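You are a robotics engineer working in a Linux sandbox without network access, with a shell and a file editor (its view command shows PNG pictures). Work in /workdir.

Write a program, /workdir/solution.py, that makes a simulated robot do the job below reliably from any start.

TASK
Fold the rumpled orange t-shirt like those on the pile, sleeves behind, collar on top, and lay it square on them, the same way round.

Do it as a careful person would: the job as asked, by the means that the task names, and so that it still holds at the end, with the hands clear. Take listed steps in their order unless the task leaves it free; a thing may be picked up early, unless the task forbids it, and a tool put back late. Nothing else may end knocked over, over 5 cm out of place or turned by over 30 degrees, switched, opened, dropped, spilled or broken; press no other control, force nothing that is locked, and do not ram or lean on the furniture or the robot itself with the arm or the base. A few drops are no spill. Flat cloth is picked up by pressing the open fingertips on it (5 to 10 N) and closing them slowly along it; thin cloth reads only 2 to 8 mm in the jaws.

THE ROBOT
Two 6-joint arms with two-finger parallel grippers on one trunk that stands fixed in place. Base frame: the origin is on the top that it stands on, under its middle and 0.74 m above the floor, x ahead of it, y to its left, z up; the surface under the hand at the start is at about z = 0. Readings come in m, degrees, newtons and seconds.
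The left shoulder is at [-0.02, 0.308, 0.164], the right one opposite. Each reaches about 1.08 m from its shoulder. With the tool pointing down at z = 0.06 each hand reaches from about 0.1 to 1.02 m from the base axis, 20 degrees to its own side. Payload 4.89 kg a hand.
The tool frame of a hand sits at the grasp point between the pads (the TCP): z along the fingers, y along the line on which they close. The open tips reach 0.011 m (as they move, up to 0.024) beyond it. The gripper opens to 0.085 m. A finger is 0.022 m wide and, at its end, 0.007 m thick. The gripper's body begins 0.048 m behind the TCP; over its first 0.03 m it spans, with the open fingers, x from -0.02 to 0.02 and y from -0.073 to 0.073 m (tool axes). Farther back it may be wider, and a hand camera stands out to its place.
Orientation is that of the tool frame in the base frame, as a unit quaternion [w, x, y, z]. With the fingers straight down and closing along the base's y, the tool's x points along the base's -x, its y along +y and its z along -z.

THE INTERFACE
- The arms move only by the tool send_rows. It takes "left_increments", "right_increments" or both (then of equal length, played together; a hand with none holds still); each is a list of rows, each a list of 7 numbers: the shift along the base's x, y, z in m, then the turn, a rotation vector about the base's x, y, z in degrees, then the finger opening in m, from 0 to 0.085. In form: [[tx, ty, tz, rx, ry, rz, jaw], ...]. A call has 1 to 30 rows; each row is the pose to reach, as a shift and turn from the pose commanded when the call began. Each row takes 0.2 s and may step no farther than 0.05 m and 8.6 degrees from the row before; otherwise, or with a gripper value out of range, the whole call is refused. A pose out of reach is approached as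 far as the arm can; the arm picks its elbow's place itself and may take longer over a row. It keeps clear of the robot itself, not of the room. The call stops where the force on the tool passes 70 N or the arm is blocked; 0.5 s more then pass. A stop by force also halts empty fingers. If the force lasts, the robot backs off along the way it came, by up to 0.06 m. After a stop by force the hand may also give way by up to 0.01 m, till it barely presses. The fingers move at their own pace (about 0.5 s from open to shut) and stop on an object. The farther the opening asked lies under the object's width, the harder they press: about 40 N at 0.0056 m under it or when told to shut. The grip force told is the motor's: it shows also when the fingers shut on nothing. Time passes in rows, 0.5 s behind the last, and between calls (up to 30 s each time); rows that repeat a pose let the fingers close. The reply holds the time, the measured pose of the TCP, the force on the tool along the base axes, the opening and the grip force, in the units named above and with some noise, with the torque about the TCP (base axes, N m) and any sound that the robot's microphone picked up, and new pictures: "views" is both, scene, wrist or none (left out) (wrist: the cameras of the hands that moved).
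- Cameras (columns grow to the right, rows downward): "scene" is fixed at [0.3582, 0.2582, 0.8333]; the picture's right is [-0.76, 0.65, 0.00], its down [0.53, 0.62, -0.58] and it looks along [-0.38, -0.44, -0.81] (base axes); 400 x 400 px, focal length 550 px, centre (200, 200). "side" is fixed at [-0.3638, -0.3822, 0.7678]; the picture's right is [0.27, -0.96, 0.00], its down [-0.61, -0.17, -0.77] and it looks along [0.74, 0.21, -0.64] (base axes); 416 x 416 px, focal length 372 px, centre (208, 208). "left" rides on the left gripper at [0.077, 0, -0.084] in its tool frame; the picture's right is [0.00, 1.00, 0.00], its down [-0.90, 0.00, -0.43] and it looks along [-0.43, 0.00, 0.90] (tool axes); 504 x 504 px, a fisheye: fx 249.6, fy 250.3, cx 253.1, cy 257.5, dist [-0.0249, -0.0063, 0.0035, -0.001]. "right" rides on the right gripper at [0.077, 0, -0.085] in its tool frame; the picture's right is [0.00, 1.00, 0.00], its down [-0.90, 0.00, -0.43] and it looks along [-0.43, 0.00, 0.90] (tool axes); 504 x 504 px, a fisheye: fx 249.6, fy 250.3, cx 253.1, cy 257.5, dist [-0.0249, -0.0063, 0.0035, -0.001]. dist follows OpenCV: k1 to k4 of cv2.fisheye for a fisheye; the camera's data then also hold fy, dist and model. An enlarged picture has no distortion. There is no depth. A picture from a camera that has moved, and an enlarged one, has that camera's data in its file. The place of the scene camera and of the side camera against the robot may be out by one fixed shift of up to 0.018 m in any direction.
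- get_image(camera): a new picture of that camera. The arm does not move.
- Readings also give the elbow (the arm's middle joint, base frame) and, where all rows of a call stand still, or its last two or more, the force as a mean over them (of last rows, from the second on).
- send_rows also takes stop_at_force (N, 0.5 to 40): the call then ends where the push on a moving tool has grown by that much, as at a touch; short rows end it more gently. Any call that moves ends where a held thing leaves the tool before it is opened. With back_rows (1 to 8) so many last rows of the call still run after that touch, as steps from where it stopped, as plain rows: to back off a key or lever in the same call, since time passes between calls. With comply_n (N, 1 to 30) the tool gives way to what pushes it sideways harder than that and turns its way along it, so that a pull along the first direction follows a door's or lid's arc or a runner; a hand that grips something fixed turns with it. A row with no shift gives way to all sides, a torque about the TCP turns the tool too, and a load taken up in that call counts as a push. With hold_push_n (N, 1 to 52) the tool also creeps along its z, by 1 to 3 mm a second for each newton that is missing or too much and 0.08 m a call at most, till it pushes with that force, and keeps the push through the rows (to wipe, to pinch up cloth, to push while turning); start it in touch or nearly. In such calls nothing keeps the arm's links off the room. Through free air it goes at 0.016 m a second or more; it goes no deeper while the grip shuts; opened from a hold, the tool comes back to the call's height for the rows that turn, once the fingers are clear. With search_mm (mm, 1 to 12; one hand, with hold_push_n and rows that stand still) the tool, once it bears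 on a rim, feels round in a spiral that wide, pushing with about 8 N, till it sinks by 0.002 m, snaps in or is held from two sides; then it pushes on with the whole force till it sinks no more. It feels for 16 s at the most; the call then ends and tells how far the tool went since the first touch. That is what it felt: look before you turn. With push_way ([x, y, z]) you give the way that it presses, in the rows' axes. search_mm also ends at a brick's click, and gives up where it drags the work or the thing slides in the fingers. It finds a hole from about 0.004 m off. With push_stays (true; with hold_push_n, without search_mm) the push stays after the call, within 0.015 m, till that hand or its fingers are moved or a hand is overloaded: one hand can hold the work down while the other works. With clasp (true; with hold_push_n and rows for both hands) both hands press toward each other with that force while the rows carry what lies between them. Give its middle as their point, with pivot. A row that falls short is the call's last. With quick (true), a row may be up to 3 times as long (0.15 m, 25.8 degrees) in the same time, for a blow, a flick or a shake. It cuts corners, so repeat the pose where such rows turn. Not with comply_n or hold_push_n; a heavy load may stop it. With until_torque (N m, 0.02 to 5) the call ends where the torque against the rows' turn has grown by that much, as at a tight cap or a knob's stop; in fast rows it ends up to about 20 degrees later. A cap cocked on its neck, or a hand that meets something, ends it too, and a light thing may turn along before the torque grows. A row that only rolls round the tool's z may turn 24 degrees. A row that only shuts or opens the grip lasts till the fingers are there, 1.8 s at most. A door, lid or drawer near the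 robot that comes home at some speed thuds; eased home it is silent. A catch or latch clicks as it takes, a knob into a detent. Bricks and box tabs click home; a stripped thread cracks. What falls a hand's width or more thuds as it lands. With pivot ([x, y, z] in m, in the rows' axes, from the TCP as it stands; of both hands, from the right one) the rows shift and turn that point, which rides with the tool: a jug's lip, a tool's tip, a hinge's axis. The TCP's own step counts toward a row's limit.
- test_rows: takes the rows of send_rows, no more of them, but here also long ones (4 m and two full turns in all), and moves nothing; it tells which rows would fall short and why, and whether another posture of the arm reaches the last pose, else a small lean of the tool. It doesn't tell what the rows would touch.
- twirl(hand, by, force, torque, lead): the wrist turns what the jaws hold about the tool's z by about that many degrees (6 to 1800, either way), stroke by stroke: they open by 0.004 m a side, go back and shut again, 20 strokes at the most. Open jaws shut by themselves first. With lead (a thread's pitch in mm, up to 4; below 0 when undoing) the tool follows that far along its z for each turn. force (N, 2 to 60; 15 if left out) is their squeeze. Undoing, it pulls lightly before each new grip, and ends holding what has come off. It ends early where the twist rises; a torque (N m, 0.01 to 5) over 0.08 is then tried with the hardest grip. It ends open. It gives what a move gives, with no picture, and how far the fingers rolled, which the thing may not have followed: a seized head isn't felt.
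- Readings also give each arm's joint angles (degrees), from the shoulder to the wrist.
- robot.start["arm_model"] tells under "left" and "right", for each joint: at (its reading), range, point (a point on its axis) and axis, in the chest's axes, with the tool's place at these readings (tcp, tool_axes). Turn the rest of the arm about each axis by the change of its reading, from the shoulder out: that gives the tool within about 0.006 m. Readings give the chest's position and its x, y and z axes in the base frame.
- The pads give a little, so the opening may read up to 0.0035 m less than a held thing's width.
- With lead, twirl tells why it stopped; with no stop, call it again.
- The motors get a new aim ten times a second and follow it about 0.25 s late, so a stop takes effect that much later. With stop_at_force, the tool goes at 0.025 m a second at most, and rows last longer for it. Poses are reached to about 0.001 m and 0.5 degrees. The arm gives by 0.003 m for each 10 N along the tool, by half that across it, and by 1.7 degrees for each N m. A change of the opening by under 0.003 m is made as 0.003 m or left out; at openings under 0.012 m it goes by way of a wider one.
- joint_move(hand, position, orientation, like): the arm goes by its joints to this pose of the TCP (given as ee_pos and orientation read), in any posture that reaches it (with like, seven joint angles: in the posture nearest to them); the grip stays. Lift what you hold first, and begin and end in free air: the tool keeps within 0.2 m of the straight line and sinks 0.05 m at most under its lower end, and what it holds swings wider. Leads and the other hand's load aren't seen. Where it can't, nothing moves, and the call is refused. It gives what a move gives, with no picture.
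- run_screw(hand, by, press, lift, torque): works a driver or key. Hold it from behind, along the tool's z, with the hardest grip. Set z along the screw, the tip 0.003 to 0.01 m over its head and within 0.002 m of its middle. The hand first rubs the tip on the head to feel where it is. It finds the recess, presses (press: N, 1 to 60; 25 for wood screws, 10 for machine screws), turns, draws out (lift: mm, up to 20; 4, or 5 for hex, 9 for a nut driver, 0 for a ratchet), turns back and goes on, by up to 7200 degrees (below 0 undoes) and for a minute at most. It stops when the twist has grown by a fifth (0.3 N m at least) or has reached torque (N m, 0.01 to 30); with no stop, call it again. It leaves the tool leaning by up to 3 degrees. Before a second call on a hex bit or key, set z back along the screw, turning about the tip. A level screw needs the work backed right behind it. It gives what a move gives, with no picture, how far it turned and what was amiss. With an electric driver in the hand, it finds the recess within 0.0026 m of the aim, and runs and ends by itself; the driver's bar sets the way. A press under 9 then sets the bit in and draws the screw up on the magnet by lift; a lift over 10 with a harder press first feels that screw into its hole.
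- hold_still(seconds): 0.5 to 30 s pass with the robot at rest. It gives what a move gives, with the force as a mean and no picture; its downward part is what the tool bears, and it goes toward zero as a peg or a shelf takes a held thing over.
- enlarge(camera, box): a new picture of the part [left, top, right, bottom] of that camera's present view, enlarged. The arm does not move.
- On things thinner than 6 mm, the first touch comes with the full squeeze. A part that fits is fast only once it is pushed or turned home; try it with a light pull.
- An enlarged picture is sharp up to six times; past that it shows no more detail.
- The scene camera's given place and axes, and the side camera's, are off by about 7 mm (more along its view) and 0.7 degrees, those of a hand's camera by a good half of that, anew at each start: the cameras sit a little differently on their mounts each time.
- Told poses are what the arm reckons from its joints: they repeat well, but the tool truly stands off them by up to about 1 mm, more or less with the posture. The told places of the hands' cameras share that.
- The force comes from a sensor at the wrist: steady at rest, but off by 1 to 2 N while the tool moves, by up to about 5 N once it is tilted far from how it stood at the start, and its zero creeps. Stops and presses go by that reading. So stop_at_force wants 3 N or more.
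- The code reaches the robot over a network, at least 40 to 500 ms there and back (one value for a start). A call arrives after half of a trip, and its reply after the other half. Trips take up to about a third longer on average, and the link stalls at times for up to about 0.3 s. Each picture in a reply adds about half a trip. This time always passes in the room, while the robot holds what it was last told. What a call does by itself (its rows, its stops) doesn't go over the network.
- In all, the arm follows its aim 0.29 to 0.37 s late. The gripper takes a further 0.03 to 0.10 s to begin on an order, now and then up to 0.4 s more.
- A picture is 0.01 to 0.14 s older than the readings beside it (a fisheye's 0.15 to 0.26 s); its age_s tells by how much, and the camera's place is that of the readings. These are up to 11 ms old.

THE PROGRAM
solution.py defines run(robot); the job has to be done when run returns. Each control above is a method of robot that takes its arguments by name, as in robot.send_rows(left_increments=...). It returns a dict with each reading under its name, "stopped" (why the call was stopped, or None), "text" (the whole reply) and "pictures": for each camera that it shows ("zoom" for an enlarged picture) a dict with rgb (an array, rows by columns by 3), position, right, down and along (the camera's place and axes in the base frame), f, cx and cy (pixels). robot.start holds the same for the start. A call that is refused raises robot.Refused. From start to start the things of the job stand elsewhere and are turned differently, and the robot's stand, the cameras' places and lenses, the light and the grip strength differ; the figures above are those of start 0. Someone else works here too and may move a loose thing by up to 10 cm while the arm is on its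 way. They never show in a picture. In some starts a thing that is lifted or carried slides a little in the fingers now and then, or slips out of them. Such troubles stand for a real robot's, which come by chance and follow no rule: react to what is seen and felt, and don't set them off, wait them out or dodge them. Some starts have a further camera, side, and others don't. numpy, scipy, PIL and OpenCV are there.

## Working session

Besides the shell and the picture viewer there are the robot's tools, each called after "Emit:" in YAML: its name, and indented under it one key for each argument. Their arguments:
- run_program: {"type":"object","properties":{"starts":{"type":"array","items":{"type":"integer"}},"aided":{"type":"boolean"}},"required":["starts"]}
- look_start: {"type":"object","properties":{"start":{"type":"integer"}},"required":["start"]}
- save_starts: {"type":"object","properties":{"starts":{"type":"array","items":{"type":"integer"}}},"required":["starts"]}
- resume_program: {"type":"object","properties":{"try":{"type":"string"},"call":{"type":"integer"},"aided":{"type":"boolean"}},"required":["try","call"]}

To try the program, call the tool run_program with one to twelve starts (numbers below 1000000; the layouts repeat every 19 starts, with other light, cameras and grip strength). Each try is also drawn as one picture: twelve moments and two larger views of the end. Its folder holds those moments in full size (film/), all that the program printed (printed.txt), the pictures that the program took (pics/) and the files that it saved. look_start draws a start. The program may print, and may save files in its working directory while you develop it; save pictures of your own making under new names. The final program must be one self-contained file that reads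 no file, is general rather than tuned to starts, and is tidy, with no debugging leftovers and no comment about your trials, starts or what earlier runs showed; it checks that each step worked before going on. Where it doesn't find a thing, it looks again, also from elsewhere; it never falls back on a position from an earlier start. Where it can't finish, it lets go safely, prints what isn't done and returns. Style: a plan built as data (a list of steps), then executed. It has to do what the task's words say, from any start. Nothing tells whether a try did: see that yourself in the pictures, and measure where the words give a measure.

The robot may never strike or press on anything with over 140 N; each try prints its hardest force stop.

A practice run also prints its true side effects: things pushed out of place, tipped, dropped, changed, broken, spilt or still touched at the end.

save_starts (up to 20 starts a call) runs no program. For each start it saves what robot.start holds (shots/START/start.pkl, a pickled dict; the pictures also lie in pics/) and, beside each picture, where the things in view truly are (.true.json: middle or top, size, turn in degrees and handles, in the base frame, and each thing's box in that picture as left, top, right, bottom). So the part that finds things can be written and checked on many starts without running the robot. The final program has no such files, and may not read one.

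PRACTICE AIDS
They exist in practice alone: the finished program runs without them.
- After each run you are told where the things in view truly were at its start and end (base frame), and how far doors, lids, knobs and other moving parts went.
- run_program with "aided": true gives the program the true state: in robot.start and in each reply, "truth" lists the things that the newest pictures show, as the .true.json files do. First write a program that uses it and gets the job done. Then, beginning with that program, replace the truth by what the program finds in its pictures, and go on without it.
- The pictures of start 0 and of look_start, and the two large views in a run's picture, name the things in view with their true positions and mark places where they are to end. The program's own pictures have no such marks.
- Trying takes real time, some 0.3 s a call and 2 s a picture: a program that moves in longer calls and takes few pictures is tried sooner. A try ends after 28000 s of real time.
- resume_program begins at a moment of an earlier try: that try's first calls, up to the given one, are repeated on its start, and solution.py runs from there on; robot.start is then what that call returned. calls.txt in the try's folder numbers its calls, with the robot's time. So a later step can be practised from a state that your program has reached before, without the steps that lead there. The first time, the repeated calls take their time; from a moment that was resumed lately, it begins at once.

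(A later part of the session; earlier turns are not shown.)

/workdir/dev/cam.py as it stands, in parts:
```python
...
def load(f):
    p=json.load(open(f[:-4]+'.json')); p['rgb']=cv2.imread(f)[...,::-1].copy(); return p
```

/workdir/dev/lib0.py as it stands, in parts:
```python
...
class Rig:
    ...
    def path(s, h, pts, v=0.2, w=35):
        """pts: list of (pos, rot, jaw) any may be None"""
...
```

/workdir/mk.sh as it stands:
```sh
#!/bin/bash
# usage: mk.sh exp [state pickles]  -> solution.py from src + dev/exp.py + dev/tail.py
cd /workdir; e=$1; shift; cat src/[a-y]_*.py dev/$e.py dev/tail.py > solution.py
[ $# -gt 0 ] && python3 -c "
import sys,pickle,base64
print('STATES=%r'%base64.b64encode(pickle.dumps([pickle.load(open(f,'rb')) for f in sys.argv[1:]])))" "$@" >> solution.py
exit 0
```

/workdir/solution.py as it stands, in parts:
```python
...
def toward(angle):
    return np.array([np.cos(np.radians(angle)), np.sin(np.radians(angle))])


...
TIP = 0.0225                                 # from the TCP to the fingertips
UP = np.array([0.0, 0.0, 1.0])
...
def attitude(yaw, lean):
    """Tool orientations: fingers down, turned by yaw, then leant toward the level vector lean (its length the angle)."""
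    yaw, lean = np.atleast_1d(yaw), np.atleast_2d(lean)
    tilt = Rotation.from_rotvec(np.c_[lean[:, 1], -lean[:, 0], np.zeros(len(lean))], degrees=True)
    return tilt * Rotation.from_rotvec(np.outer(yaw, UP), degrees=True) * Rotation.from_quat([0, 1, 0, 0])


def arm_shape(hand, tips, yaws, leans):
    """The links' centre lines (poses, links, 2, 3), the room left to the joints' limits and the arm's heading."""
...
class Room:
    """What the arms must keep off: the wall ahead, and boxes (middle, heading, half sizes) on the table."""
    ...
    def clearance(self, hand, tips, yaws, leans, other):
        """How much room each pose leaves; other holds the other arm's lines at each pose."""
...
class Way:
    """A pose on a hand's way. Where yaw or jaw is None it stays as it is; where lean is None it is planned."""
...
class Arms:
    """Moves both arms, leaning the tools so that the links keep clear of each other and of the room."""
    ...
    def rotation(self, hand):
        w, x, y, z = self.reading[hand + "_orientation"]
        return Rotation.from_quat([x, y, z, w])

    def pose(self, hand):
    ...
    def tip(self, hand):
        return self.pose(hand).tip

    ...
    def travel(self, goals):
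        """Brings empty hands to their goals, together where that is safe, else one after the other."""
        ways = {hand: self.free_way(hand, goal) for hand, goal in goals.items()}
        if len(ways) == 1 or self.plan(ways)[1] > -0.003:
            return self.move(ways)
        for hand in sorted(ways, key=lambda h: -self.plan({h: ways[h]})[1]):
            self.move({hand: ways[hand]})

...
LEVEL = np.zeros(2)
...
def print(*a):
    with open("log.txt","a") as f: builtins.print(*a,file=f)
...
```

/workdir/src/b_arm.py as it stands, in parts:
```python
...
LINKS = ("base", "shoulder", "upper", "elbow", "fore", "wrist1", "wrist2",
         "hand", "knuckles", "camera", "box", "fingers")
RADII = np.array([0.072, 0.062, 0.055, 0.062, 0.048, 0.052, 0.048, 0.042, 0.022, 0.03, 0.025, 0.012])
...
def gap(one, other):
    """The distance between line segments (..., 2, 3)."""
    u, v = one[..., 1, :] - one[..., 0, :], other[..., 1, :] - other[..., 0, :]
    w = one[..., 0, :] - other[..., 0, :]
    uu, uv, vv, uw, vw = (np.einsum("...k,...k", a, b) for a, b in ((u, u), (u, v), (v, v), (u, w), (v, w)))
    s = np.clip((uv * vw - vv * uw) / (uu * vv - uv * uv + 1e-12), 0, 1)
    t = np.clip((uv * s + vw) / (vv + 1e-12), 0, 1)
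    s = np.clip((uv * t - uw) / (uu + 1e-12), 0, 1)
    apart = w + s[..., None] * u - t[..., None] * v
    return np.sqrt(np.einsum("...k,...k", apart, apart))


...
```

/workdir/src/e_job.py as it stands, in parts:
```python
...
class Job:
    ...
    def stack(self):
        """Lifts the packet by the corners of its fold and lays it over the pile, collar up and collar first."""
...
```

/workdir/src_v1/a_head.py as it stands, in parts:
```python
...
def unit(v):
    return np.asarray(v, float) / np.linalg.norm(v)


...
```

```bash
cd /workdir; for s in 60 61 64 66 72 73 65 68; do d=$(ls -d runs/020_*start$s); echo "== $s"; grep -v '^  File\|^    [a-z]' $d/log.txt | tail -7 | cut -c1-330; done; ls runs/020_*start60 | head -50
```

```text
== 60
    ~~~~~~~~~~~~~~~~^^^^^^^^^^^^^^^^
    ~~~~~~~~~^^^^^^^^^^^^^^^^^^^^^^^^^^^^^^^^^^^^^^^^^^^^^^^^^^^^^^^^^^^^^^^^^^^^^^^^^^^^^^^^^^^^^^^^^^^^^^
                      Way(pose.tip + at(sweep, 0.07), liked=tuple(pose.lean / 2))] for hand, pose in poses.items()})
                      ^^^^^^^^^^^^^^^^^^^^^^^^^^^^^^^^^^^^^^^^^^^^^^^^^^^^^^^^^^^^^^^^^^^^^^^^^^^^^^^^^^^^^^^^^^^^^^
           ~~~~~~~~~^^^^^^^^^^^^^^^^^
<run_path>.Setback: an arm stopped short: out of reach

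== 61
    ~~~~~~~~~~~~~~~~^^^^^^^^^^^^^^^^
    ~~~~~~~~~^^^^^^^^^^^^^^^^^^^^^^^^^^^^^^^^^^^^^^^^^^^^^^^^^^^^^^^^^^^^^^^^^^^^^^^^^^^^^^^^^^^^^^^^^^^^^^
                      Way(pose.tip + at(sweep, 0.07), liked=tuple(pose.lean / 2))] for hand, pose in poses.items()})
                      ^^^^^^^^^^^^^^^^^^^^^^^^^^^^^^^^^^^^^^^^^^^^^^^^^^^^^^^^^^^^^^^^^^^^^^^^^^^^^^^^^^^^^^^^^^^^^^
           ~~~~~~~~~^^^^^^^^^^^^^^^^^
<run_path>.Setback: an arm stopped short: out of reach

== 64
                  ~~~~~~~~^^^
    ~~~~~~~~~~~~~~~~~~^^
    ~~~~~~~~~~~~~~~~^^^^^^^^^^^^^^^^^^^^^^^^^^^^^^^^^^^^^^^^^^^^^^^^^^^^^^^^^^^^^^^^^^^^^^^^^^^^
           ~~~~~~~~~^^^^^^
           ~~~~~~~~~^^^^^^^^^^^^^^^^^
<run_path>.Setback: an arm stopped short: out of reach

== 66
                  ~~~~~~~~^^^
    ~~~~~~~~~~~~~~~~~~^^
    ~~~~~~~~~~~~~~~~^^^^^^^^^^^^^^^^^^^^^^^^^^^^^^^^^^^^^^^^^^^^^^^^^^^^^^^^^^^^^^^^^^^^^^^^^^^^
           ~~~~~~~~~^^^^^^
           ~~~~~~~~~^^^^^^^^^^^^^^^^^
<run_path>.Setback: an arm stopped short: out of reach

== 72
                  ~~~~~~~~^^^
    ~~~~~~~~~~~~~~~~~~^^
    ~~~~~~~~~~~~~~~~^^^^^^^^^^^^^^^^^^^^^^^^^^^^^^^^^^^^^^^^^^^^^^^^^^^^^^^^^^^^^^^^^^^^^^^^^^^^
           ~~~~~~~~~^^^^^^
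           ~~~~~~~~~^^^^^^^^^^^^^^^^^
<run_path>.Setback: an arm stopped short: out of reach

== 73
                                              ~~~~~~~~~~~~~^^^^
    ~~~~~~~~~~~~~~~~~^^^^^^^^^^^^^^^^^^^^^^^^^^^^^^^^^^^^^^^^^^^^^^^^^^^^^^^
    ~~~~~~~~~~~~~~~^^^^^^^^^^^^^^^^^^
    ~~~~~~~~~^^^^^^^^^^^^^^^^^^^^
           ~~~~~~~~~^^^^^^^^^^^^^^^^^
<run_path>.Setback: an arm stopped short: out of reach

== 65
                                              ~~~~~~~~~~~~~^^^^
    ~~~~~~~~~~~~~~~~~^^^^^^^^^^^^^^^^^^^^^^^^^^^^^^^^^^^^^^^^^^^^^^^^^^^^^^^
    ~~~~~~~~~~~~~~~^^^^^^^^^^^^^^^^^^
    ~~~~~~~~~^^^^^^^^^^^^^^^^^^^^
           ~~~~~~~~~^^^^^^^^^^^^^^^^^
<run_path>.Setback: an arm stopped short: out of reach

== 68
                  ~~~~~~~~^^^
    ~~~~~~~~~^^^^^^^^^^^^^^^^^^^^^^^^^^^^^^^^^^^^^^^^^^^^^^^^^^^^^^^^^^^^^^^^^^^^^^^^^^^^^^^^^^^^^^^^^^^^^^
    ~~~~~~~~~~~~~~~^^^^^^^^^^^^^^^^^^^^^^^^^^^^^^^^^^^^^^^^^^^^^^^^^^^^^^^^^^^^^^^^^^^^^^^^^^^^^^^^
    ~~~~~~~~~^^^^^^^^^^^^^^^^^^^^^^^^^^^^^^^^^^^^^^^^^^^^^^^^^
           ~~~~~~~~~^^^^^^^^^^^^^^^^^
<run_path>.Setback: an arm stopped short: stopped in row 28 (right hand): the held thing left the tool; the commanded pose is now the measured one

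calls.txt
film
film.png
log.txt
p001_left.pkl
p002_right.pkl
p003_right.pkl
p004_right.pkl
p005_right.pkl
p006_right.pkl
p007_right.pkl
p008_right.pkl
p009_right.pkl
p010_right.pkl
p011_right.pkl
p012_right.pkl
p013_right.pkl
p014_right.pkl
p015_right.pkl
pics
printed.txt
solution.py
state_0.pkl
state_1.pkl
state_2.pkl
state_3.pkl
state_4.pkl
state_5.pkl
state_6.pkl
```

```bash
cd /workdir; cat > dev/e16.py <<'EOF'

def trial(robot,fake=False):
    A=Arms(robot); seed=int(1e4*sum(np.abs(robot.start['left_ee_pos']+robot.start['right_ee_pos']))); rng=np.random.default_rng(seed)
    if not fake: A.travel({'left':Way(np.array([0.35,0.1,0.35]),0.0,LEVEL,0.04),'right':Way(np.array([0.42,-0.5,0.3]),0.0,LEVEL,0.04)})
    room=Room(); far=arm_shape('left',np.array([[0.3,0.9,0.3]]),[0.],[[0,0]])[0]; farR=arm_shape('right',np.array([[0.3,-0.9,0.3]]),[0.],[[0,0]])[0]
    def rnd(hand,tip):
        sw=arm_shape(hand,tip[None],[0.],[[0,0]])[2][0]
        return np.r_[tip,sw+rng.uniform(-150,150),toward(rng.uniform(0,360))*rng.uniform(0,45)]
    def cl(hand,P,other): return room.clearance(hand,P[:,:3],P[:,3],P[:,4:6],np.repeat(other,len(P),0))
    out=[]; t0=time.time()
    while len(out)<(3 if fake else 150):
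        R=rnd('right',np.array([rng.uniform(0.2,0.52),rng.uniform(-0.64,-0.25),rng.choice([0.01,0.01,0.08,0.08,0.2,0.32])]))
        if cl('right',R[None],far)[0]<0.012: continue
        RS=arm_shape('right',R[None,:3],R[3:4],R[None,4:6])[0]
        for _ in range(20):
            L=rnd('left',np.array([rng.uniform(0.16,0.52),R[1]+rng.uniform(0.06,0.22),R[2]+rng.uniform(0,0.03)]))
            d=np.r_[toward(rng.uniform(0,140)),0,0,0,0]
            P=L+np.linspace(0.3,-0.1,81)[:,None]*d
            own=cl('left',P,farR); cl('left',P,RS); m=room.margins[3]
            k=np.argmax(m<-0.015)
            if m[k]>=-0.015 or k<24 or own[k-23:k+1].min()<0.008 or m[k-23]<0.045: continue
            P=P[k-23:k+1]; break
        else: continue
        jaw=float(rng.choice([0.0,0.0,0.035])); l0=A.pose('left'); r0=A.pose('right'); f=lambda w:np.r_[w.tip,w.yaw,w.lean]
        up=np.array([0,0,1,0,0,0.]); lv=np.r_[l0.tip,P[0,3:]]; l1=P[0].copy(); l1[1]=max(l1[1],-0.1)
        rows={'left':np.vstack([(f(l0)+lv)/2,lv,lv,l1,(l1+P[0])/2,P[0],P]),'right':np.vstack([f(r0)+(R-f(r0))*s for s in (0.33,0.67)]+[R]*28)}
        inc={}
        for h,T in rows.items():
            t=attitude(T[:,3],T[:,4:6]); inc[h+'_increments']=np.c_[T[:,:3]-TIP*t.apply(UP)-A.reading[h+'_ee_pos'],(t*A.rotation(h).inv()).as_rotvec(degrees=True),np.full(30,jaw)].tolist()
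        try: txt='' if fake else robot.r.test_rows(**inc)['text']
        except robot.Refused as e: txt='refused '+str(e)
        out.append((rows,jaw,txt)); pickle.dump(out,open('q.pkl','wb'))
    print('took',time.time()-t0)
EOF
./mk.sh e16; cat /tmp/f.py; cd /tmp && python3 - <<'EOF'
import pickle,runpy,time
G=runpy.run_path('/workdir/solution.py')
st=pickle.load(open('/workdir/shots/0/start.pkl','rb'))
class R: start=st; Refused=Exception
t=time.time(); G['trial'](R(),True); print(time.time()-t)
EOF
```

```text
import sys,os; sys.path[:0]=['/workdir','/workdir/dev']
D='/tmp/fk'+sys.argv[1]; os.makedirs(D,exist_ok=True); os.chdir(D)
import solution as S, fake2, traceback
init=S.Job.__init__
for n in map(int,sys.argv[1:]):
    open('log.txt','w').close(); F=fake2.Fake2(n)
    def i2(s,r): init(s,r); F.job=s
    S.Job.__init__=i2
    try: S.trial(S.Spy(F),fake=True)
    except Exception: S.print(traceback.format_exc())
    print('==',n,'t=%.0f'%F.now['t']); print(open('log.txt').read().replace('F[0.0, 0.0, 0.0] ','').replace(' g0.0','').replace('   ! \n',''))
0.06975126266479492
```

Emit:
run_program:
  starts: [0,1,2,3,4,5,6,7,8,9,10,11]

```text
start 0: the program ran to its end; ended at 21 s after 151 calls; force stops 0; side effects: none; picture: runs/021_start0/film.png
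truly, at the start (base frame, m): orange t-shirt middle [0.213, -0.163, 0.026], its own corners (two of the hem, then the upper outer ends) [[0.222, -0.146, 0.001], [0.16, -0.173, 0.001], [0.122, -0.189, 0.005], [0.295, -0.107, 0.001]], the middle of its top edge [0.099, -0.148, 0.001], 24% lying open; yellow plug middle [0.164, 0.022, 0.008], turned -90.0 degrees
truly, at the end (base frame, m): orange t-shirt middle [0.213, -0.163, 0.026], its own corners (two of the hem, then the upper outer ends) [[0.222, -0.146, 0.001], [0.16, -0.173, 0.001], [0.122, -0.189, 0.005], [0.295, -0.107, 0.001]], the middle of its top edge [0.099, -0.148, 0.001], 24% lying open; yellow plug middle [0.164, 0.13, 0.008], turned -90.0 degrees; white plug middle [0.167, 0.174, 0.008], turned -90.0 degrees; yellow plug middle [0.164, 0.022, 0.008], turned -90.0 degrees; wiring chart middle [0.497, 0.38, 0.133], turned -90.0 degrees; yellow lead middle [0.13, 0.076, 0.003]; folded orange t-shirt middle [0.121, -0.683, 0.052], turned -106.0 degrees; white plug middle [0.167, 0.282, 0.008], turned -90.0 degrees; white lead middle [0.13, 0.229, 0.003]

start 1: the program ran to its end; ended at 17 s after 151 calls; force stops 0; side effects: none; picture: runs/021_start1/film.png
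truly, at the start (base frame, m): orange t-shirt middle [0.15, -0.148, 0.026], its own corners (two of the hem, then the upper outer ends) [[0.162, -0.133, 0.001], [0.096, -0.146, 0.001], [0.055, -0.154, 0.005], [0.241, -0.11, 0.001]], the middle of its top edge [0.041, -0.109, 0.001], 24% lying open; folded orange t-shirt middle [0.153, -0.624, 0.052], turned -79.0 degrees; folded orange t-shirt middle [0.165, -0.619, 0.031], turned -78.0 degrees; yellow plug middle [0.164, 0.022, 0.008], turned -90.0 degrees; folded orange t-shirt middle [0.158, -0.615, 0.01], turned -80.0 degrees; yellow plug middle [0.164, 0.13, 0.008], turned -90.0 degrees; yellow lead middle [0.13, 0.076, 0.003]; white plug middle [0.166, 0.174, 0.008], turned -90.0 degrees
truly, at the end (base frame, m): orange t-shirt middle [0.15, -0.148, 0.026], its own corners (two of the hem, then the upper outer ends) [[0.162, -0.133, 0.001], [0.096, -0.146, 0.001], [0.055, -0.154, 0.005], [0.241, -0.11, 0.001]], the middle of its top edge [0.041, -0.109, 0.001], 24% lying open; folded orange t-shirt middle [0.153, -0.624, 0.052], turned -79.0 degrees; yellow plug middle [0.164, 0.13, 0.008], turned -90.0 degrees; folded orange t-shirt middle [0.165, -0.619, 0.031], turned -78.0 degrees; white plug middle [0.166, 0.174, 0.008], turned -90.0 degrees; yellow plug middle [0.164, 0.022, 0.008], turned -90.0 degrees; wiring chart middle [0.497, 0.38, 0.133], turned -90.0 degrees; folded orange t-shirt middle [0.158, -0.615, 0.01], turned -80.0 degrees; yellow lead middle [0.13, 0.076, 0.003]; white plug middle [0.166, 0.282, 0.008], turned -90.0 degrees; white lead middle [0.13, 0.229, 0.003]

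start 2: the program ran to its end; ended at 24 s after 151 calls; force stops 0; side effects: none; picture: runs/021_start2/film.png
truly, at the start (base frame, m): orange t-shirt middle [0.255, -0.074, 0.026], its own corners (two of the hem, then the upper outer ends) [[0.261, -0.056, 0.001], [0.204, -0.091, 0.001], [0.168, -0.113, 0.005], [0.327, -0.006, 0.001]], the middle of its top edge [0.14, -0.076, 0.001], 24% lying open; yellow plug middle [0.214, 0.072, 0.008], turned -90.0 degrees; yellow lead middle [0.18, 0.126, 0.003]; yellow plug middle [0.214, 0.18, 0.008], turned -90.0 degrees; white plug middle [0.217, 0.224, 0.008], turned -90.0 degrees
truly, at the end (base frame, m): orange t-shirt middle [0.255, -0.074, 0.026], its own corners (two of the hem, then the upper outer ends) [[0.261, -0.056, 0.001], [0.204, -0.091, 0.001], [0.168, -0.113, 0.005], [0.327, -0.006, 0.001]], the middle of its top edge [0.14, -0.076, 0.001], 24% lying open; yellow plug middle [0.214, 0.072, 0.008], turned -90.0 degrees; yellow plug middle [0.214, 0.18, 0.008], turned -90.0 degrees; white plug middle [0.217, 0.224, 0.008], turned -90.0 degrees; yellow lead middle [0.18, 0.126, 0.003]; folded orange t-shirt middle [0.146, -0.652, 0.052], turned -75.0 degrees; folded orange t-shirt middle [0.158, -0.649, 0.031], turned -74.0 degrees; folded orange t-shirt middle [0.151, -0.643, 0.01], turned -77.0 degrees; white lead middle [0.18, 0.279, 0.003]

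start 3: the program ran to its end; ended at 35 s after 151 calls; force stops 0; side effects: none; picture: runs/021_start3/film.png
truly, at the start (base frame, m): orange t-shirt middle [0.122, -0.167, 0.026], its own corners (two of the hem, then the upper outer ends) [[0.125, -0.148, 0.001], [0.076, -0.193, 0.001], [0.045, -0.222, 0.005], [0.18, -0.087, 0.001]], the middle of its top edge [0.01, -0.191, 0.001], 24% lying open; yellow plug middle [0.164, -0.028, 0.008], turned -90.0 degrees; yellow plug middle [0.164, 0.08, 0.008], turned -90.0 degrees; white plug middle [0.167, 0.124, 0.008], turned -90.0 degrees; yellow lead middle [0.13, 0.026, 0.003]; folded orange t-shirt middle [0.17, -0.738, 0.052], turned -104.0 degrees
truly, at the end (base frame, m): orange t-shirt middle [0.122, -0.167, 0.026], its own corners (two of the hem, then the upper outer ends) [[0.125, -0.148, 0.001], [0.076, -0.193, 0.001], [0.045, -0.222, 0.005], [0.18, -0.087, 0.001]], the middle of its top edge [0.01, -0.191, 0.001], 24% lying open; wiring chart middle [0.497, 0.33, 0.133], turned -90.0 degrees; yellow plug middle [0.164, 0.08, 0.008], turned -90.0 degrees; white plug middle [0.167, 0.124, 0.008], turned -90.0 degrees; yellow plug middle [0.164, -0.028, 0.008], turned -90.0 degrees; white plug middle [0.167, 0.232, 0.008], turned -90.0 degrees; yellow lead middle [0.13, 0.026, 0.003]; white lead middle [0.13, 0.179, 0.003]; folded orange t-shirt middle [0.17, -0.738, 0.052], turned -104.0 degrees

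start 4: the program ran to its end; ended at 22 s after 151 calls; force stops 0; side effects: none; picture: runs/021_start4/film.png
truly, at the start (base frame, m): orange t-shirt middle [0.215, -0.12, 0.026], its own corners (two of the hem, then the upper outer ends) [[0.223, -0.103, 0.001], [0.164, -0.135, 0.001], [0.127, -0.155, 0.005], [0.292, -0.057, 0.001]], the middle of its top edge [0.1, -0.116, 0.001], 24% lying open; yellow plug middle [0.164, 0.022, 0.008], turned -90.0 degrees; folded orange t-shirt middle [0.109, -0.682, 0.052], turned -88.0 degrees; folded orange t-shirt middle [0.122, -0.682, 0.031], turned -87.0 degrees; yellow plug middle [0.164, 0.13, 0.008], turned -90.0 degrees
truly, at the end (base frame, m): orange t-shirt middle [0.215, -0.12, 0.026], its own corners (two of the hem, then the upper outer ends) [[0.223, -0.103, 0.001], [0.164, -0.135, 0.001], [0.127, -0.155, 0.005], [0.292, -0.057, 0.001]], the middle of its top edge [0.1, -0.116, 0.001], 24% lying open; yellow plug middle [0.164, 0.13, 0.008], turned -90.0 degrees; white plug middle [0.166, 0.174, 0.008], turned -90.0 degrees; yellow plug middle [0.164, 0.022, 0.008], turned -90.0 degrees; wiring chart middle [0.497, 0.38, 0.133], turned -90.0 degrees; yellow lead middle [0.13, 0.076, 0.003]; white plug middle [0.166, 0.282, 0.008], turned -90.0 degrees; white lead middle [0.13, 0.229, 0.003]

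start 5: the program ran to its end; ended at 20 s after 151 calls; force stops 0; side effects: none; picture: runs/021_start5/film.png
truly, at the start (base frame, m): orange t-shirt middle [0.124, -0.205, 0.026], its own corners (two of the hem, then the upper outer ends) [[0.137, -0.191, 0.001], [0.07, -0.2, 0.001], [0.029, -0.205, 0.005], [0.217, -0.173, 0.001]], the middle of its top edge [0.018, -0.16, 0.001], 24% lying open; yellow plug middle [0.164, 0.022, 0.008], turned -90.0 degrees; folded orange t-shirt middle [0.098, -0.648, 0.052], turned -104.0 degrees; folded orange t-shirt middle [0.106, -0.658, 0.031], turned -103.0 degrees; folded orange t-shirt middle [0.102, -0.649, 0.01], turned -106.0 degrees; yellow plug middle [0.164, 0.13, 0.008], turned -90.0 degrees
truly, at the end (base frame, m): orange t-shirt middle [0.124, -0.205, 0.026], its own corners (two of the hem, then the upper outer ends) [[0.137, -0.191, 0.001], [0.07, -0.2, 0.001], [0.029, -0.205, 0.005], [0.217, -0.173, 0.001]], the middle of its top edge [0.018, -0.16, 0.001], 24% lying open; yellow plug middle [0.164, 0.13, 0.008], turned -90.0 degrees; white plug middle [0.166, 0.174, 0.008], turned -90.0 degrees; yellow plug middle [0.164, 0.022, 0.008], turned -90.0 degrees; wiring chart middle [0.497, 0.38, 0.133], turned -90.0 degrees; yellow lead middle [0.13, 0.076, 0.003]; folded orange t-shirt middle [0.098, -0.648, 0.052], turned -104.0 degrees; white plug middle [0.166, 0.282, 0.008], turned -90.0 degrees; white lead middle [0.13, 0.229, 0.003]

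start 6: the program ran to its end; ended at 16 s after 151 calls; force stops 0; side effects: none; picture: runs/021_start6/film.png
truly, at the start (base frame, m): orange t-shirt middle [0.264, -0.112, 0.026], its own corners (two of the hem, then the upper outer ends) [[0.265, -0.093, 0.001], [0.22, -0.143, 0.001], [0.193, -0.175, 0.005], [0.314, -0.027, 0.001]], the middle of its top edge [0.154, -0.147, 0.001], 24% lying open; yellow plug middle [0.214, 0.072, 0.008], turned -90.0 degrees; folded orange t-shirt middle [0.121, -0.662, 0.052], turned -83.0 degrees; folded orange t-shirt middle [0.133, -0.657, 0.031], turned -82.0 degrees; yellow plug middle [0.214, 0.18, 0.008], turned -90.0 degrees; yellow lead middle [0.18, 0.126, 0.003]
truly, at the end (base frame, m): orange t-shirt middle [0.264, -0.112, 0.026], its own corners (two of the hem, then the upper outer ends) [[0.265, -0.093, 0.001], [0.22, -0.143, 0.001], [0.193, -0.175, 0.005], [0.314, -0.027, 0.001]], the middle of its top edge [0.154, -0.147, 0.001], 24% lying open; yellow plug middle [0.214, 0.072, 0.008], turned -90.0 degrees; yellow plug middle [0.214, 0.18, 0.008], turned -90.0 degrees; white plug middle [0.217, 0.224, 0.008], turned -90.0 degrees; yellow lead middle [0.18, 0.126, 0.003]; folded orange t-shirt middle [0.121, -0.662, 0.052], turned -83.0 degrees; folded orange t-shirt middle [0.133, -0.657, 0.031], turned -82.0 degrees; white lead middle [0.18, 0.279, 0.003]

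start 7: the program ran to its end; ended at 23 s after 151 calls; force stops 0; side effects: none; picture: runs/021_start7/film.png
truly, at the start (base frame, m): orange t-shirt middle [0.217, -0.18, 0.026], its own corners (two of the hem, then the upper outer ends) [[0.227, -0.164, 0.001], [0.164, -0.186, 0.001], [0.124, -0.2, 0.005], [0.302, -0.13, 0.001]], the middle of its top edge [0.104, -0.158, 0.001], 23% lying open; folded orange t-shirt middle [0.063, -0.622, 0.052], turned -89.0 degrees; yellow plug middle [0.164, 0.022, 0.008], turned -90.0 degrees; folded orange t-shirt middle [0.076, -0.622, 0.031], turned -88.0 degrees; folded orange t-shirt middle [0.067, -0.619, 0.01], turned -90.0 degrees; yellow plug middle [0.164, 0.13, 0.008], turned -90.0 degrees
truly, at the end (base frame, m): orange t-shirt middle [0.217, -0.18, 0.026], its own corners (two of the hem, then the upper outer ends) [[0.227, -0.164, 0.001], [0.164, -0.186, 0.001], [0.124, -0.2, 0.005], [0.302, -0.13, 0.001]], the middle of its top edge [0.104, -0.158, 0.001], 23% lying open; yellow plug middle [0.164, 0.13, 0.008], turned -90.0 degrees; white plug middle [0.166, 0.174, 0.008], turned -90.0 degrees; yellow plug middle [0.164, 0.022, 0.008], turned -90.0 degrees; wiring chart middle [0.497, 0.38, 0.133], turned -90.0 degrees; yellow lead middle [0.13, 0.076, 0.003]; white plug middle [0.166, 0.282, 0.008], turned -90.0 degrees; white lead middle [0.13, 0.229, 0.003]

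start 8: the program ran to its end; ended at 27 s after 151 calls; force stops 0; side effects: none; picture: runs/021_start8/film.png
truly, at the start (base frame, m): orange t-shirt middle [0.249, -0.133, 0.026], its own corners (two of the hem, then the upper outer ends) [[0.262, -0.12, 0.001], [0.195, -0.127, 0.001], [0.154, -0.132, 0.005], [0.343, -0.103, 0.001]], the middle of its top edge [0.144, -0.086, 0.001], 24% lying open; yellow plug middle [0.214, 0.072, 0.008], turned -90.0 degrees; yellow lead middle [0.18, 0.126, 0.003]; yellow plug middle [0.214, 0.18, 0.008], turned -90.0 degrees
truly, at the end (base frame, m): orange t-shirt middle [0.249, -0.133, 0.026], its own corners (two of the hem, then the upper outer ends) [[0.262, -0.12, 0.001], [0.195, -0.127, 0.001], [0.154, -0.132, 0.005], [0.343, -0.103, 0.001]], the middle of its top edge [0.144, -0.086, 0.001], 24% lying open; folded orange t-shirt middle [0.169, -0.613, 0.052], turned -80.0 degrees; yellow plug middle [0.214, 0.072, 0.008], turned -90.0 degrees; yellow plug middle [0.214, 0.18, 0.008], turned -90.0 degrees; folded orange t-shirt middle [0.181, -0.608, 0.031], turned -79.0 degrees; white plug middle [0.217, 0.224, 0.008], turned -90.0 degrees; yellow lead middle [0.18, 0.126, 0.003]; folded orange t-shirt middle [0.175, -0.604, 0.01], turned -81.0 degrees; white lead middle [0.18, 0.279, 0.003]

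start 9: the program ran to its end; ended at 36 s after 151 calls; force stops 0; side effects: none; picture: runs/021_start9/film.png
truly, at the start (base frame, m): orange t-shirt middle [0.103, -0.155, 0.026], its own corners (two of the hem, then the upper outer ends) [[0.109, -0.137, 0.001], [0.053, -0.174, 0.001], [0.017, -0.197, 0.005], [0.173, -0.086, 0.001]], the middle of its top edge [-0.012, -0.16, 0.001], 24% lying open; yellow plug middle [0.164, -0.028, 0.008], turned -90.0 degrees; yellow plug middle [0.164, 0.08, 0.008], turned -90.0 degrees; white plug middle [0.166, 0.124, 0.008], turned -90.0 degrees; yellow lead middle [0.13, 0.026, 0.003]
truly, at the end (base frame, m): orange t-shirt middle [0.103, -0.155, 0.026], its own corners (two of the hem, then the upper outer ends) [[0.109, -0.137, 0.001], [0.053, -0.174, 0.001], [0.017, -0.197, 0.005], [0.173, -0.086, 0.001]], the middle of its top edge [-0.012, -0.16, 0.001], 24% lying open; wiring chart middle [0.497, 0.33, 0.133], turned -90.0 degrees; yellow plug middle [0.164, 0.08, 0.008], turned -90.0 degrees; white plug middle [0.166, 0.124, 0.008], turned -90.0 degrees; yellow plug middle [0.164, -0.028, 0.008], turned -90.0 degrees; white plug middle [0.166, 0.232, 0.008], turned -90.0 degrees; yellow lead middle [0.13, 0.026, 0.003]; white lead middle [0.13, 0.179, 0.003]

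start 10: the program ran to its end; ended at 61 s after 151 calls; force stops 0; side effects: none; picture: runs/021_start10/film.png
truly, at the start (base frame, m): orange t-shirt middle [0.171, -0.208, 0.026], its own corners (two of the hem, then the upper outer ends) [[0.182, -0.193, 0.001], [0.118, -0.211, 0.001], [0.077, -0.222, 0.005], [0.26, -0.164, 0.001]], the middle of its top edge [0.06, -0.178, 0.001], 24% lying open
truly, at the end (base frame, m): orange t-shirt middle [0.171, -0.208, 0.026], its own corners (two of the hem, then the upper outer ends) [[0.182, -0.193, 0.001], [0.118, -0.211, 0.001], [0.077, -0.222, 0.005], [0.26, -0.164, 0.001]], the middle of its top edge [0.06, -0.178, 0.001], 24% lying open; yellow plug middle [0.164, 0.13, 0.008], turned -90.0 degrees; white plug middle [0.167, 0.174, 0.008], turned -90.0 degrees; yellow plug middle [0.164, 0.022, 0.008], turned -90.0 degrees; wiring chart middle [0.497, 0.38, 0.133], turned -90.0 degrees; yellow lead middle [0.13, 0.076, 0.003]; white plug middle [0.167, 0.282, 0.008], turned -90.0 degrees; white lead middle [0.13, 0.229, 0.003]

start 11: the program ran to its end; ended at 38 s after 151 calls; force stops 0; side effects: none; picture: runs/021_start11/film.png
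truly, at the start (base frame, m): orange t-shirt middle [0.182, -0.215, 0.026], its own corners (two of the hem, then the upper outer ends) [[0.188, -0.197, 0.001], [0.131, -0.233, 0.001], [0.096, -0.256, 0.005], [0.253, -0.147, 0.001]], the middle of its top edge [0.067, -0.219, 0.001], 24% lying open; yellow plug middle [0.164, 0.022, 0.008], turned -90.0 degrees; yellow plug middle [0.164, 0.13, 0.008], turned -90.0 degrees
truly, at the end (base frame, m): orange t-shirt middle [0.182, -0.215, 0.026], its own corners (two of the hem, then the upper outer ends) [[0.188, -0.197, 0.001], [0.131, -0.233, 0.001], [0.096, -0.256, 0.005], [0.253, -0.147, 0.001]], the middle of its top edge [0.067, -0.219, 0.001], 24% lying open; yellow plug middle [0.164, 0.13, 0.008], turned -90.0 degrees; white plug middle [0.167, 0.174, 0.008], turned -90.0 degrees; yellow plug middle [0.164, 0.022, 0.008], turned -90.0 degrees; wiring chart middle [0.497, 0.38, 0.133], turned -90.0 degrees; yellow lead middle [0.13, 0.076, 0.003]; white plug middle [0.167, 0.282, 0.008], turned -90.0 degrees; white lead middle [0.13, 0.229, 0.003]
```

```bash
cd /workdir; tail -n2 runs/021_start0/log.txt; python3 - <<'EOF'
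import pickle,glob,re,collections
C=collections.Counter()
for f in glob.glob('runs/021_*/q.pkl'):
    for rows,jaw,txt in pickle.load(open(f,'rb')):
        m=re.findall(r'(left|right) hand would fall short: row (\d+).*?\(row \d+: ([^;]*);',txt)
        C[tuple((a,int(b)>6,c[:40]) for a,b,c in m) or txt[:30]]+=1
for k,v in C.most_common(20): print(v,k)
for rows,jaw,txt in pickle.load(open(f,'rb'))[:4]: print(txt)
EOF
```

```text
#1 t=1.7 real=2 cpu=0.0 n=5 L [0.35, 0.101, 0.372] F[0.0, -0.5, 0.5] w0.04 g0.1 R [0.42, -0.5, 0.323] F[0.3, -0.3, 0.2] w0.04 g0.1 
took 80.8101098537445
1277 every row is in reach
328 (('left', True, 'the arm would meet the other arm'),)
171 (('left', False, 'joint 6 at its end (1 is at the shoulder'),)
10 (('right', False, 'joint 6 at its end (1 is at the shoulder'),)
9 (('left', True, 'the arm would meet the other arm'), ('right', False, 'joint 6 at its end (1 is at the shoulder'))
3 (('left', False, 'joint 6 at its end (1 is at the shoulder'), ('right', False, 'joint 6 at its end (1 is at the shoulder'))
1 (('right', False, "the arm would meet the robot's body"),)
1 (('right', False, 'the arm would meet the other arm'),)
left hand would fall short: row 30 (row 30: the arm would meet the other arm; short by 0.006 m and 0.0 degrees; another posture of the arm reaches the last pose)
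right hand would fall short: row 3, 4, 5, 6, 7, 8, 9, 10, 11, 12, 13, 14, 15, 16, 17, 18, 19, 20, 21, 22, 23, 24, 25, 26, 27, 28, 29, 30 (row 3: joint 6 at its end (1 is at the shoulder); short by 0.007 m and 57.0 degrees; another posture of the arm reaches the last pose)
left hand would fall short: row 20, 21, 22, 23, 24, 25, 26, 27, 28, 29, 30 (row 20: the arm would meet the other arm; short by 0.004 m and 0.0 degrees; no clear posture reaches the last pose from here; it does with the tool turned by [-25.0, -6.0, -16.0] degrees about the base axes)
every row is in reach
every row is in reach
```

```bash
cd /workdir; cat > dev/fitg.py <<'EOF'
import pickle,glob,re,collections,runpy,numpy as np
import sys; sys.path.insert(0,'/workdir'); from solution import *
from builtins import print
def data(pat='runs/021_*/q.pkl'):
    ok=[];bad=[]
    for f in glob.glob(pat):
        for rows,jaw,txt in pickle.load(open(f,'rb')):
            m=re.findall(r'(left|right) hand would fall short: row (\d+).*?\(row \d+: ([^;]*); short by ([\d.]+)',txt)
            if not m: ok+= [np.r_[rows['left'][k],rows['right'][k],jaw] for k in (29,26,23,19)]
            elif len(m)==1 and m[0][0]=='left' and 'other arm' in m[0][2] and int(m[0][1])>7:
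                k=int(m[0][1])-1; L=rows['left']; d=unit(L[k-1]-L[k])
                bad.append(np.r_[L[k]+d*(float(m[0][3])-0.001),rows['right'][k],jaw])
    return np.array(ok),np.array(bad)
def shapes(D): return arm_shape('left',D[:,:3],D[:,3],D[:,4:6])[0],arm_shape('right',D[:,6:9],D[:,9],D[:,10:12])[0]
if __name__=='__main__':
    ok,bad=data(); 
    def G(D): a,b=shapes(D); return gap(a[:,:,None],b[:,None])
    Go,Gb=G(ok),G(bad); S=RADII[:,None]+RADII
    pair=(Gb-S).reshape(len(Gb),-1).argmin(1)
    for p,n in collections.Counter(pair).most_common(25):
        i,j=divmod(p,len(LINKS)); v=(Gb-S)[pair==p,i,j]
        print(LINKS[i],LINKS[j],n,'bad',np.percentile(v,[0,25,50,75,100]).round(3),'ok min',np.sort((Go-S)[:,i,j])[[0,3,10]].round(3))
EOF
python3 dev/fitg.py
```

```text
knuckles shoulder 54 bad [-0.001  0.003  0.005  0.01   0.028] ok min [-0.004 -0.003 -0.002]
box shoulder 31 bad [-0.002  0.005  0.01   0.011  0.021] ok min [-0.005 -0.004 -0.003]
knuckles upper 28 bad [0.002 0.011 0.022 0.026 0.038] ok min [-0.004 -0.002  0.002]
wrist2 elbow 27 bad [0.001 0.011 0.015 0.02  0.024] ok min [0.013 0.023 0.036]
camera shoulder 26 bad [-0.001  0.002  0.004  0.008  0.013] ok min [-0.005 -0.004 -0.003]
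wrist2 upper 21 bad [0.001 0.003 0.01  0.02  0.032] ok min [-0.004 -0.004 -0.003]
hand hand 16 bad [-0.002  0.001  0.001  0.002  0.005] ok min [-0.002 -0.     0.   ]
camera upper 16 bad [0.001 0.006 0.009 0.016 0.024] ok min [-0.005 -0.004 -0.002]
hand shoulder 14 bad [0.002 0.006 0.008 0.014 0.026] ok min [-0.004 -0.003  0.009]
hand upper 14 bad [-0.002  0.001  0.012  0.017  0.018] ok min [-0.004 -0.003 -0.003]
fingers shoulder 12 bad [0.014 0.023 0.03  0.034 0.042] ok min [0.009 0.027 0.034]
box upper 11 bad [0.003 0.012 0.018 0.02  0.029] ok min [-0.001  0.002  0.019]
hand elbow 11 bad [0.012 0.029 0.032 0.035 0.045] ok min [0.029 0.042 0.05 ]
hand wrist2 10 bad [-0.002  0.     0.     0.002  0.005] ok min [-0.005 -0.004 -0.004]
wrist1 elbow 9 bad [0.001 0.005 0.012 0.02  0.025] ok min [0.011 0.025 0.039]
wrist2 shoulder 7 bad [0.009 0.011 0.014 0.016 0.02 ] ok min [0.006 0.019 0.03 ]
elbow elbow 5 bad [0.012 0.013 0.014 0.019 0.021] ok min [0.025 0.043 0.067]
fingers upper 4 bad [-0.     0.002  0.003  0.005  0.01 ] ok min [0.013 0.031 0.04 ]
wrist2 hand 3 bad [-0.001 -0.001 -0.001 -0.     0.001] ok min [-0.004 -0.004 -0.003]
wrist1 wrist2 2 bad [0.006 0.006 0.007 0.007 0.008] ok min [-0.003 -0.002  0.004]
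wrist2 wrist2 2 bad [-0.001  0.002  0.005  0.008  0.011] ok min [-0.005 -0.004 -0.004]
wrist1 wrist1 1 bad [0.005 0.005 0.005 0.005 0.005] ok min [0.005 0.024 0.035]
box wrist2 1 bad [0. 0. 0. 0. 0.] ok min [-0.003 -0.001  0.001]
camera box 1 bad [0.012 0.012 0.012 0.012 0.012] ok min [-0.004 -0.004 -0.003]
box elbow 1 bad [0.035 0.035 0.035 0.035 0.035] ok min [0.074 0.083 0.1  ]
```

```bash
cd /workdir; cat > dev/fitg2.py <<'EOF'
from fitg import *
ok,bad=data(); ok=ok[np.random.default_rng(0).random(len(ok))<0.6]
def frames(hand,D):
    L=arm_shape(hand,D[:,:3],D[:,3],D[:,4:6])[0]; m=np.array([1,-1 if hand=='left' else 1,1])
    ax=attitude(D[:,3],D[:,4:6]).as_matrix(); root=L[:,1,0]; aside=(L[:,1,1]-root)/0.16
    elbow=L[:,2,1]-0.138*aside; fourth=L[:,4,1]; fifth=L[:,5,1]; wrist=L[:,6,1]
    return dict(root=root,aside=aside,elbow=elbow,fourth=fourth,fifth=fifth,wrist=wrist,bend=(wrist-fifth)/0.1,tcp=wrist+0.242*ax[:,:,2],x=ax[:,:,0],y=ax[:,:,1],z=ax[:,:,2])
P0=dict(s0=0.04,s1=0.16,up=0.138,e1=0.16,e0=-0.01,w0=-0.02,w1=0.0,b0=-0.02,h0=-0.02,h1=-0.075,kz=-0.06,ky=0.05,c0z=-0.11,c0x=0.03,c1z=-0.09,c1x=0.085,bz=-0.1,bx=-0.045,f1=0.012)
def lines(F,p):
    g=lambda k:F[k]; root,aside,elbow,fourth,fifth,wrist,bend,tcp,x,y,z=map(g,'root aside elbow fourth fifth wrist bend tcp x y z'.split())
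    box=tcp+p['bz']*z+p['bx']*x
    return np.array([(root*[1,1,0],root),(root+p['s0']*aside,root+p['s1']*aside),(root+p['up']*aside,elbow+p['up']*aside),(elbow+p['e1']*aside,elbow+p['e0']*aside),
      (elbow+0.007*aside,fourth),(fourth+p['w0']*aside,fifth+p['w1']*aside),(fifth+p['b0']*bend,wrist),(wrist+p['h0']*z,tcp+p['h1']*z),(tcp+p['kz']*z+p['ky']*y,tcp+p['kz']*z-p['ky']*y),
      (tcp+p['c0z']*z+p['c0x']*x,tcp+p['c1z']*z+p['c1x']*x),(box,box),(tcp-0.075*z,tcp+p['f1']*z)]).transpose(2,0,1,3)
D=np.vstack([ok,bad]); FL,FR=frames('left',D[:,:6]),frames('right',D[:,6:12]); n=len(ok)
G=gap(lines(FL,P0)[:,:,None],lines(FR,P0)[:,None])-RADII[:,None]-RADII; I=np.argsort(G.reshape(len(D),-1),1)[:,:14]; a,b=np.divmod(I,len(LINKS)); r=np.arange(len(D))[:,None]
keys=list(P0)
def marg(v):
    p=dict(zip(keys,v)); R=v[len(keys):]
    return (gap(lines(FL,p)[r,a],lines(FR,p)[r,b])-R[a]-R[b]).min(1)
def res(v,w):
    m=marg(v); return np.r_[np.minimum(m[:n],0)*0.6,m[n:],w*(v-v0)]
v0=np.r_[list(P0.values()),RADII+0.004]
for w in (np.r_[np.full(len(keys),30),np.full(12,0.2)],0.25):
    v=least_squares(res,v0,args=(w,),diff_step=None,x_scale=0.01,max_nfev=25).x; m=marg(v)
    print(dict(zip(keys,v[:len(keys)].round(3).tolist()))); print(dict(zip(LINKS,v[len(keys):].round(3).tolist())))
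    print('bad',np.percentile(m[n:],[0,5,25,50,75,95,99,100]).round(3),'ok',np.percentile(m[:n],[0,0.5,2,5,10]).round(3))
    g=gap(lines(FL,dict(zip(keys,v)))[r,a],lines(FR,dict(zip(keys,v)))[r,b])-v[len(keys):][a]-v[len(keys):][b]; k=g.argmin(1)
    for q in np.argsort(-m[n:])[:8]: print('  ',LINKS[a[n+q,k[n+q]]],LINKS[b[n+q,k[n+q]]],m[n+q].round(3),D[n+q].round(2))
EOF
cd dev; time python3 fitg2.py
```

```text
Traceback (most recent call last):
  File "/workdir/dev/fitg2.py", line 15, in <module>
    D=np.vstack([ok,bad]); FL,FR=frames('left',D[:,:6]),frames('right',D[:,6:12]); n=len(ok)
                                 ~~~~~~^^^^^^^^^^^^^^^^
  File "/workdir/dev/fitg2.py", line 4, in frames
    L=arm_shape(hand,D[:,:3],D[:,3],D[:,4:6])[0]; m=np.array([1,-1 if hand=='left' else 1,1])
                             ~^^^^^
IndexError: index 3 is out of bounds for axis 1 with size 0

real	0m0.589s
user	0m0.715s
sys	0m0.072s
```

```bash
cd /workdir; time python3 dev/fitg2.py
```

```text
{'s0': 0.04, 's1': 0.16, 'up': 0.138, 'e1': 0.16, 'e0': -0.01, 'w0': -0.02, 'w1': -0.0, 'b0': -0.02, 'h0': -0.02, 'h1': -0.075, 'kz': -0.06, 'ky': 0.05, 'c0z': -0.11, 'c0x': 0.03, 'c1z': -0.09, 'c1x': 0.085, 'bz': -0.1, 'bx': -0.045, 'f1': 0.012}
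{'base': 0.076, 'shoulder': 0.071, 'upper': 0.066, 'elbow': 0.078, 'fore': 0.055, 'wrist1': 0.048, 'wrist2': 0.047, 'hand': 0.043, 'knuckles': 0.02, 'camera': 0.023, 'box': 0.024, 'fingers': 0.027}
bad [-0.026 -0.012 -0.003  0.001  0.007  0.016  0.022  0.027] ok [-0.033 -0.013 -0.01  -0.004 -0.001]
   hand elbow 0.027 [  0.34  -0.24   0.2  -33.2   -0.77  10.66   0.52  -0.61   0.2   65.49
 -19.38  16.97   0.  ]
   hand elbow 0.025 [  0.26  -0.17   0.22 -45.68   9.23   2.23   0.43  -0.52   0.2  -78.2
   4.15  38.67   0.  ]
   fingers upper 0.023 [   0.23   -0.25    0.2   -61.95   19.79  -34.14    0.28   -0.56    0.2
 -179.35   -8.44   35.11    0.  ]
   wrist2 upper 0.022 [   0.44   -0.32    0.23 -173.12   27.92  -11.64    0.28   -0.59    0.2
 -142.08    7.08   26.88    0.  ]
   knuckles shoulder 0.021 [ 2.000e-01 -2.000e-01  9.000e-02 -6.477e+01 -1.914e+01 -1.500e-01
  3.500e-01 -5.300e-01  8.000e-02  6.773e+01  8.650e+00  7.590e+00
  4.000e-02]
   box upper 0.02 [  0.15  -0.19   0.22 -39.12   1.36  -0.92   0.44  -0.5    0.2  -21.02
  -3.55  34.23   0.  ]
   wrist2 upper 0.02 [  0.35  -0.29   0.21 -17.15  16.88  -4.02   0.51  -0.5    0.2    0.57
 -17.84   0.03   0.04]
   knuckles upper 0.019 [  0.21  -0.24   0.11 -32.31  19.34 -24.32   0.36  -0.61   0.08  74.63
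   5.36  10.18   0.  ]
{'s0': 0.04, 's1': 0.146, 'up': 0.136, 'e1': 0.181, 'e0': -0.01, 'w0': -0.019, 'w1': -0.022, 'b0': -0.018, 'h0': -0.028, 'h1': -0.078, 'kz': -0.057, 'ky': 0.043, 'c0z': -0.109, 'c0x': 0.03, 'c1z': -0.089, 'c1x': 0.083, 'bz': -0.094, 'bx': -0.048, 'f1': 0.074}
{'base': 0.076, 'shoulder': 0.081, 'upper': 0.068, 'elbow': 0.064, 'fore': 0.034, 'wrist1': 0.063, 'wrist2': 0.044, 'hand': 0.04, 'knuckles': 0.027, 'camera': 0.024, 'box': 0.021, 'fingers': -0.013}
bad [-0.021 -0.011 -0.003  0.001  0.005  0.014  0.022  0.024] ok [-0.019 -0.014 -0.008 -0.003  0.001]
   wrist2 upper 0.024 [   0.44   -0.32    0.23 -173.12   27.92  -11.64    0.28   -0.59    0.2
 -142.08    7.08   26.88    0.  ]
   hand elbow 0.023 [  0.34  -0.24   0.2  -33.2   -0.77  10.66   0.52  -0.61   0.2   65.49
 -19.38  16.97   0.  ]
   box elbow 0.023 [   0.21   -0.16    0.35 -157.29    7.74  -31.03    0.34   -0.55    0.32
 -105.51    0.48    3.94    0.  ]
   hand elbow 0.022 [  0.26  -0.17   0.22 -45.68   9.23   2.23   0.43  -0.52   0.2  -78.2
   4.15  38.67   0.  ]
   knuckles upper 0.022 [   0.23   -0.25    0.2   -61.95   19.79  -34.14    0.28   -0.56    0.2
 -179.35   -8.44   35.11    0.  ]
   wrist2 elbow 0.02 [  0.22  -0.1    0.33 -78.09  37.62  13.58   0.36  -0.48   0.32 -87.86
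 -28.9   21.45   0.  ]
   box upper 0.019 [   0.29   -0.23    0.23 -140.63   14.76  -13.2     0.39   -0.6     0.2
   -4.24    2.28   -1.61    0.  ]
   hand upper 0.019 [  0.35  -0.29   0.21 -17.15  16.88  -4.02   0.51  -0.5    0.2    0.57
 -17.84   0.03   0.04]
real	0m10.913s
user	0m14.117s
sys	0m0.108s
```

```bash
cd /workdir; cat > dev/fitg3.py <<'EOF'
from fitg import *
import matplotlib; matplotlib.use('Agg'); import matplotlib.pyplot as plt
ok,bad=data()
def closest(one,other):
    u, v = one[..., 1, :] - one[..., 0, :], other[..., 1, :] - other[..., 0, :]; w = one[..., 0, :] - other[..., 0, :]
    uu, uv, vv, uw, vw = (np.einsum("...k,...k", a, b) for a, b in ((u, u), (u, v), (v, v), (u, w), (v, w)))
    s = np.clip((uv * vw - vv * uw) / (uu * vv - uv * uv + 1e-12), 0, 1); t = np.clip((uv * s + vw) / (vv + 1e-12), 0, 1); s = np.clip((uv * t - uw) / (uu + 1e-12), 0, 1)
    return one[...,0,:]+s[...,None]*u, other[...,0,:]+t[...,None]*v
fig,ax=plt.subplots(1,3,figsize=(16,7))
for D,c,al in ((ok,'g',0.2),(bad,'r',0.8)):
    a,b=shapes(D); G=gap(a[:,:,None],b[:,None])-RADII[:,None]-RADII; i,j=np.divmod(G.reshape(len(D),-1).argmin(1),12); r=np.arange(len(D))
    p,q=closest(a[r,i],b[r,j]); d=(p-q)/np.linalg.norm(p-q,axis=1,keepdims=True); s=p-d*RADII[i][:,None]
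    root=b[:,1,0]; aside=(b[:,1,1]-root)/0.16; up=(b[:,2,1]-b[:,2,0])/0.425; n=np.cross(aside,up)
    L=np.stack([((s-root)*e).sum(1) for e in (aside,up,n)],1); k=(j>=1)&(j<=3)&(G[r,i,j]<0.05)
    ax[0].scatter(L[k,0],L[k,1],c=c,s=8,alpha=al); kk=k&(L[:,1]>0.08)&(L[:,1]<0.34); ax[1].scatter(L[kk,0],L[kk,2],c=c,s=8,alpha=al); kk=k&(L[:,1]<0.06); ax[2].scatter(L[kk,0],L[kk,2],c=c,s=8,alpha=al)
for a in ax: a.set_aspect('equal'); a.grid()
plt.tight_layout(); plt.savefig('v/a.png',dpi=70)
EOF
python3 dev/fitg3.py
```

```text
Traceback (most recent call last):
  File "/workdir/dev/fitg3.py", line 2, in <module>
    import matplotlib; matplotlib.use('Agg'); import matplotlib.pyplot as plt
    ^^^^^^^^^^^^^^^^^
ModuleNotFoundError: No module named 'matplotlib'
```

```bash
cd /workdir; python3 - <<'EOF'
s=open('dev/fitg3.py').read()
s=s.replace("import matplotlib; matplotlib.use('Agg'); import matplotlib.pyplot as plt","""
class Ax:
    def __init__(s,y0,y1): s.y1=y1; s.im=np.full((int((y1-y0)*1000),420,3),255,np.uint8); [cv2.line(s.im,(int(x),0),(int(x),900),(220,220,220)) for x in range(20,420,50)]; [cv2.line(s.im,(0,int(y1*1000-y)),(420,int(y1*1000-y)),(220,220,220) if y else (0,0,0)) for y in range(-200,600,50)]
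    def scatter(s,x,y,c,**k): [cv2.circle(s.im,(int(a*1000+120),int((s.y1-b)*1000)),2 if c=='r' else 1,(0,0,255) if c=='r' else (0,160,0),-1) for a,b in zip(x,y)]
""").replace("fig,ax=plt.subplots(1,3,figsize=(16,7))","ax=[Ax(-0.15,0.55),Ax(-0.175,0.175),Ax(-0.175,0.175)]").replace(",s=8,alpha=al","")
s=s[:s.index('for a in ax:')]+"cv2.imwrite('v/a.png',np.hstack([ax[0].im[:700],np.vstack([ax[1].im,ax[2].im])[:700]]))\n"
open('dev/fitg3.py','w').write(s)
EOF
python3 dev/fitg3.py
```

```text
(no output)
```

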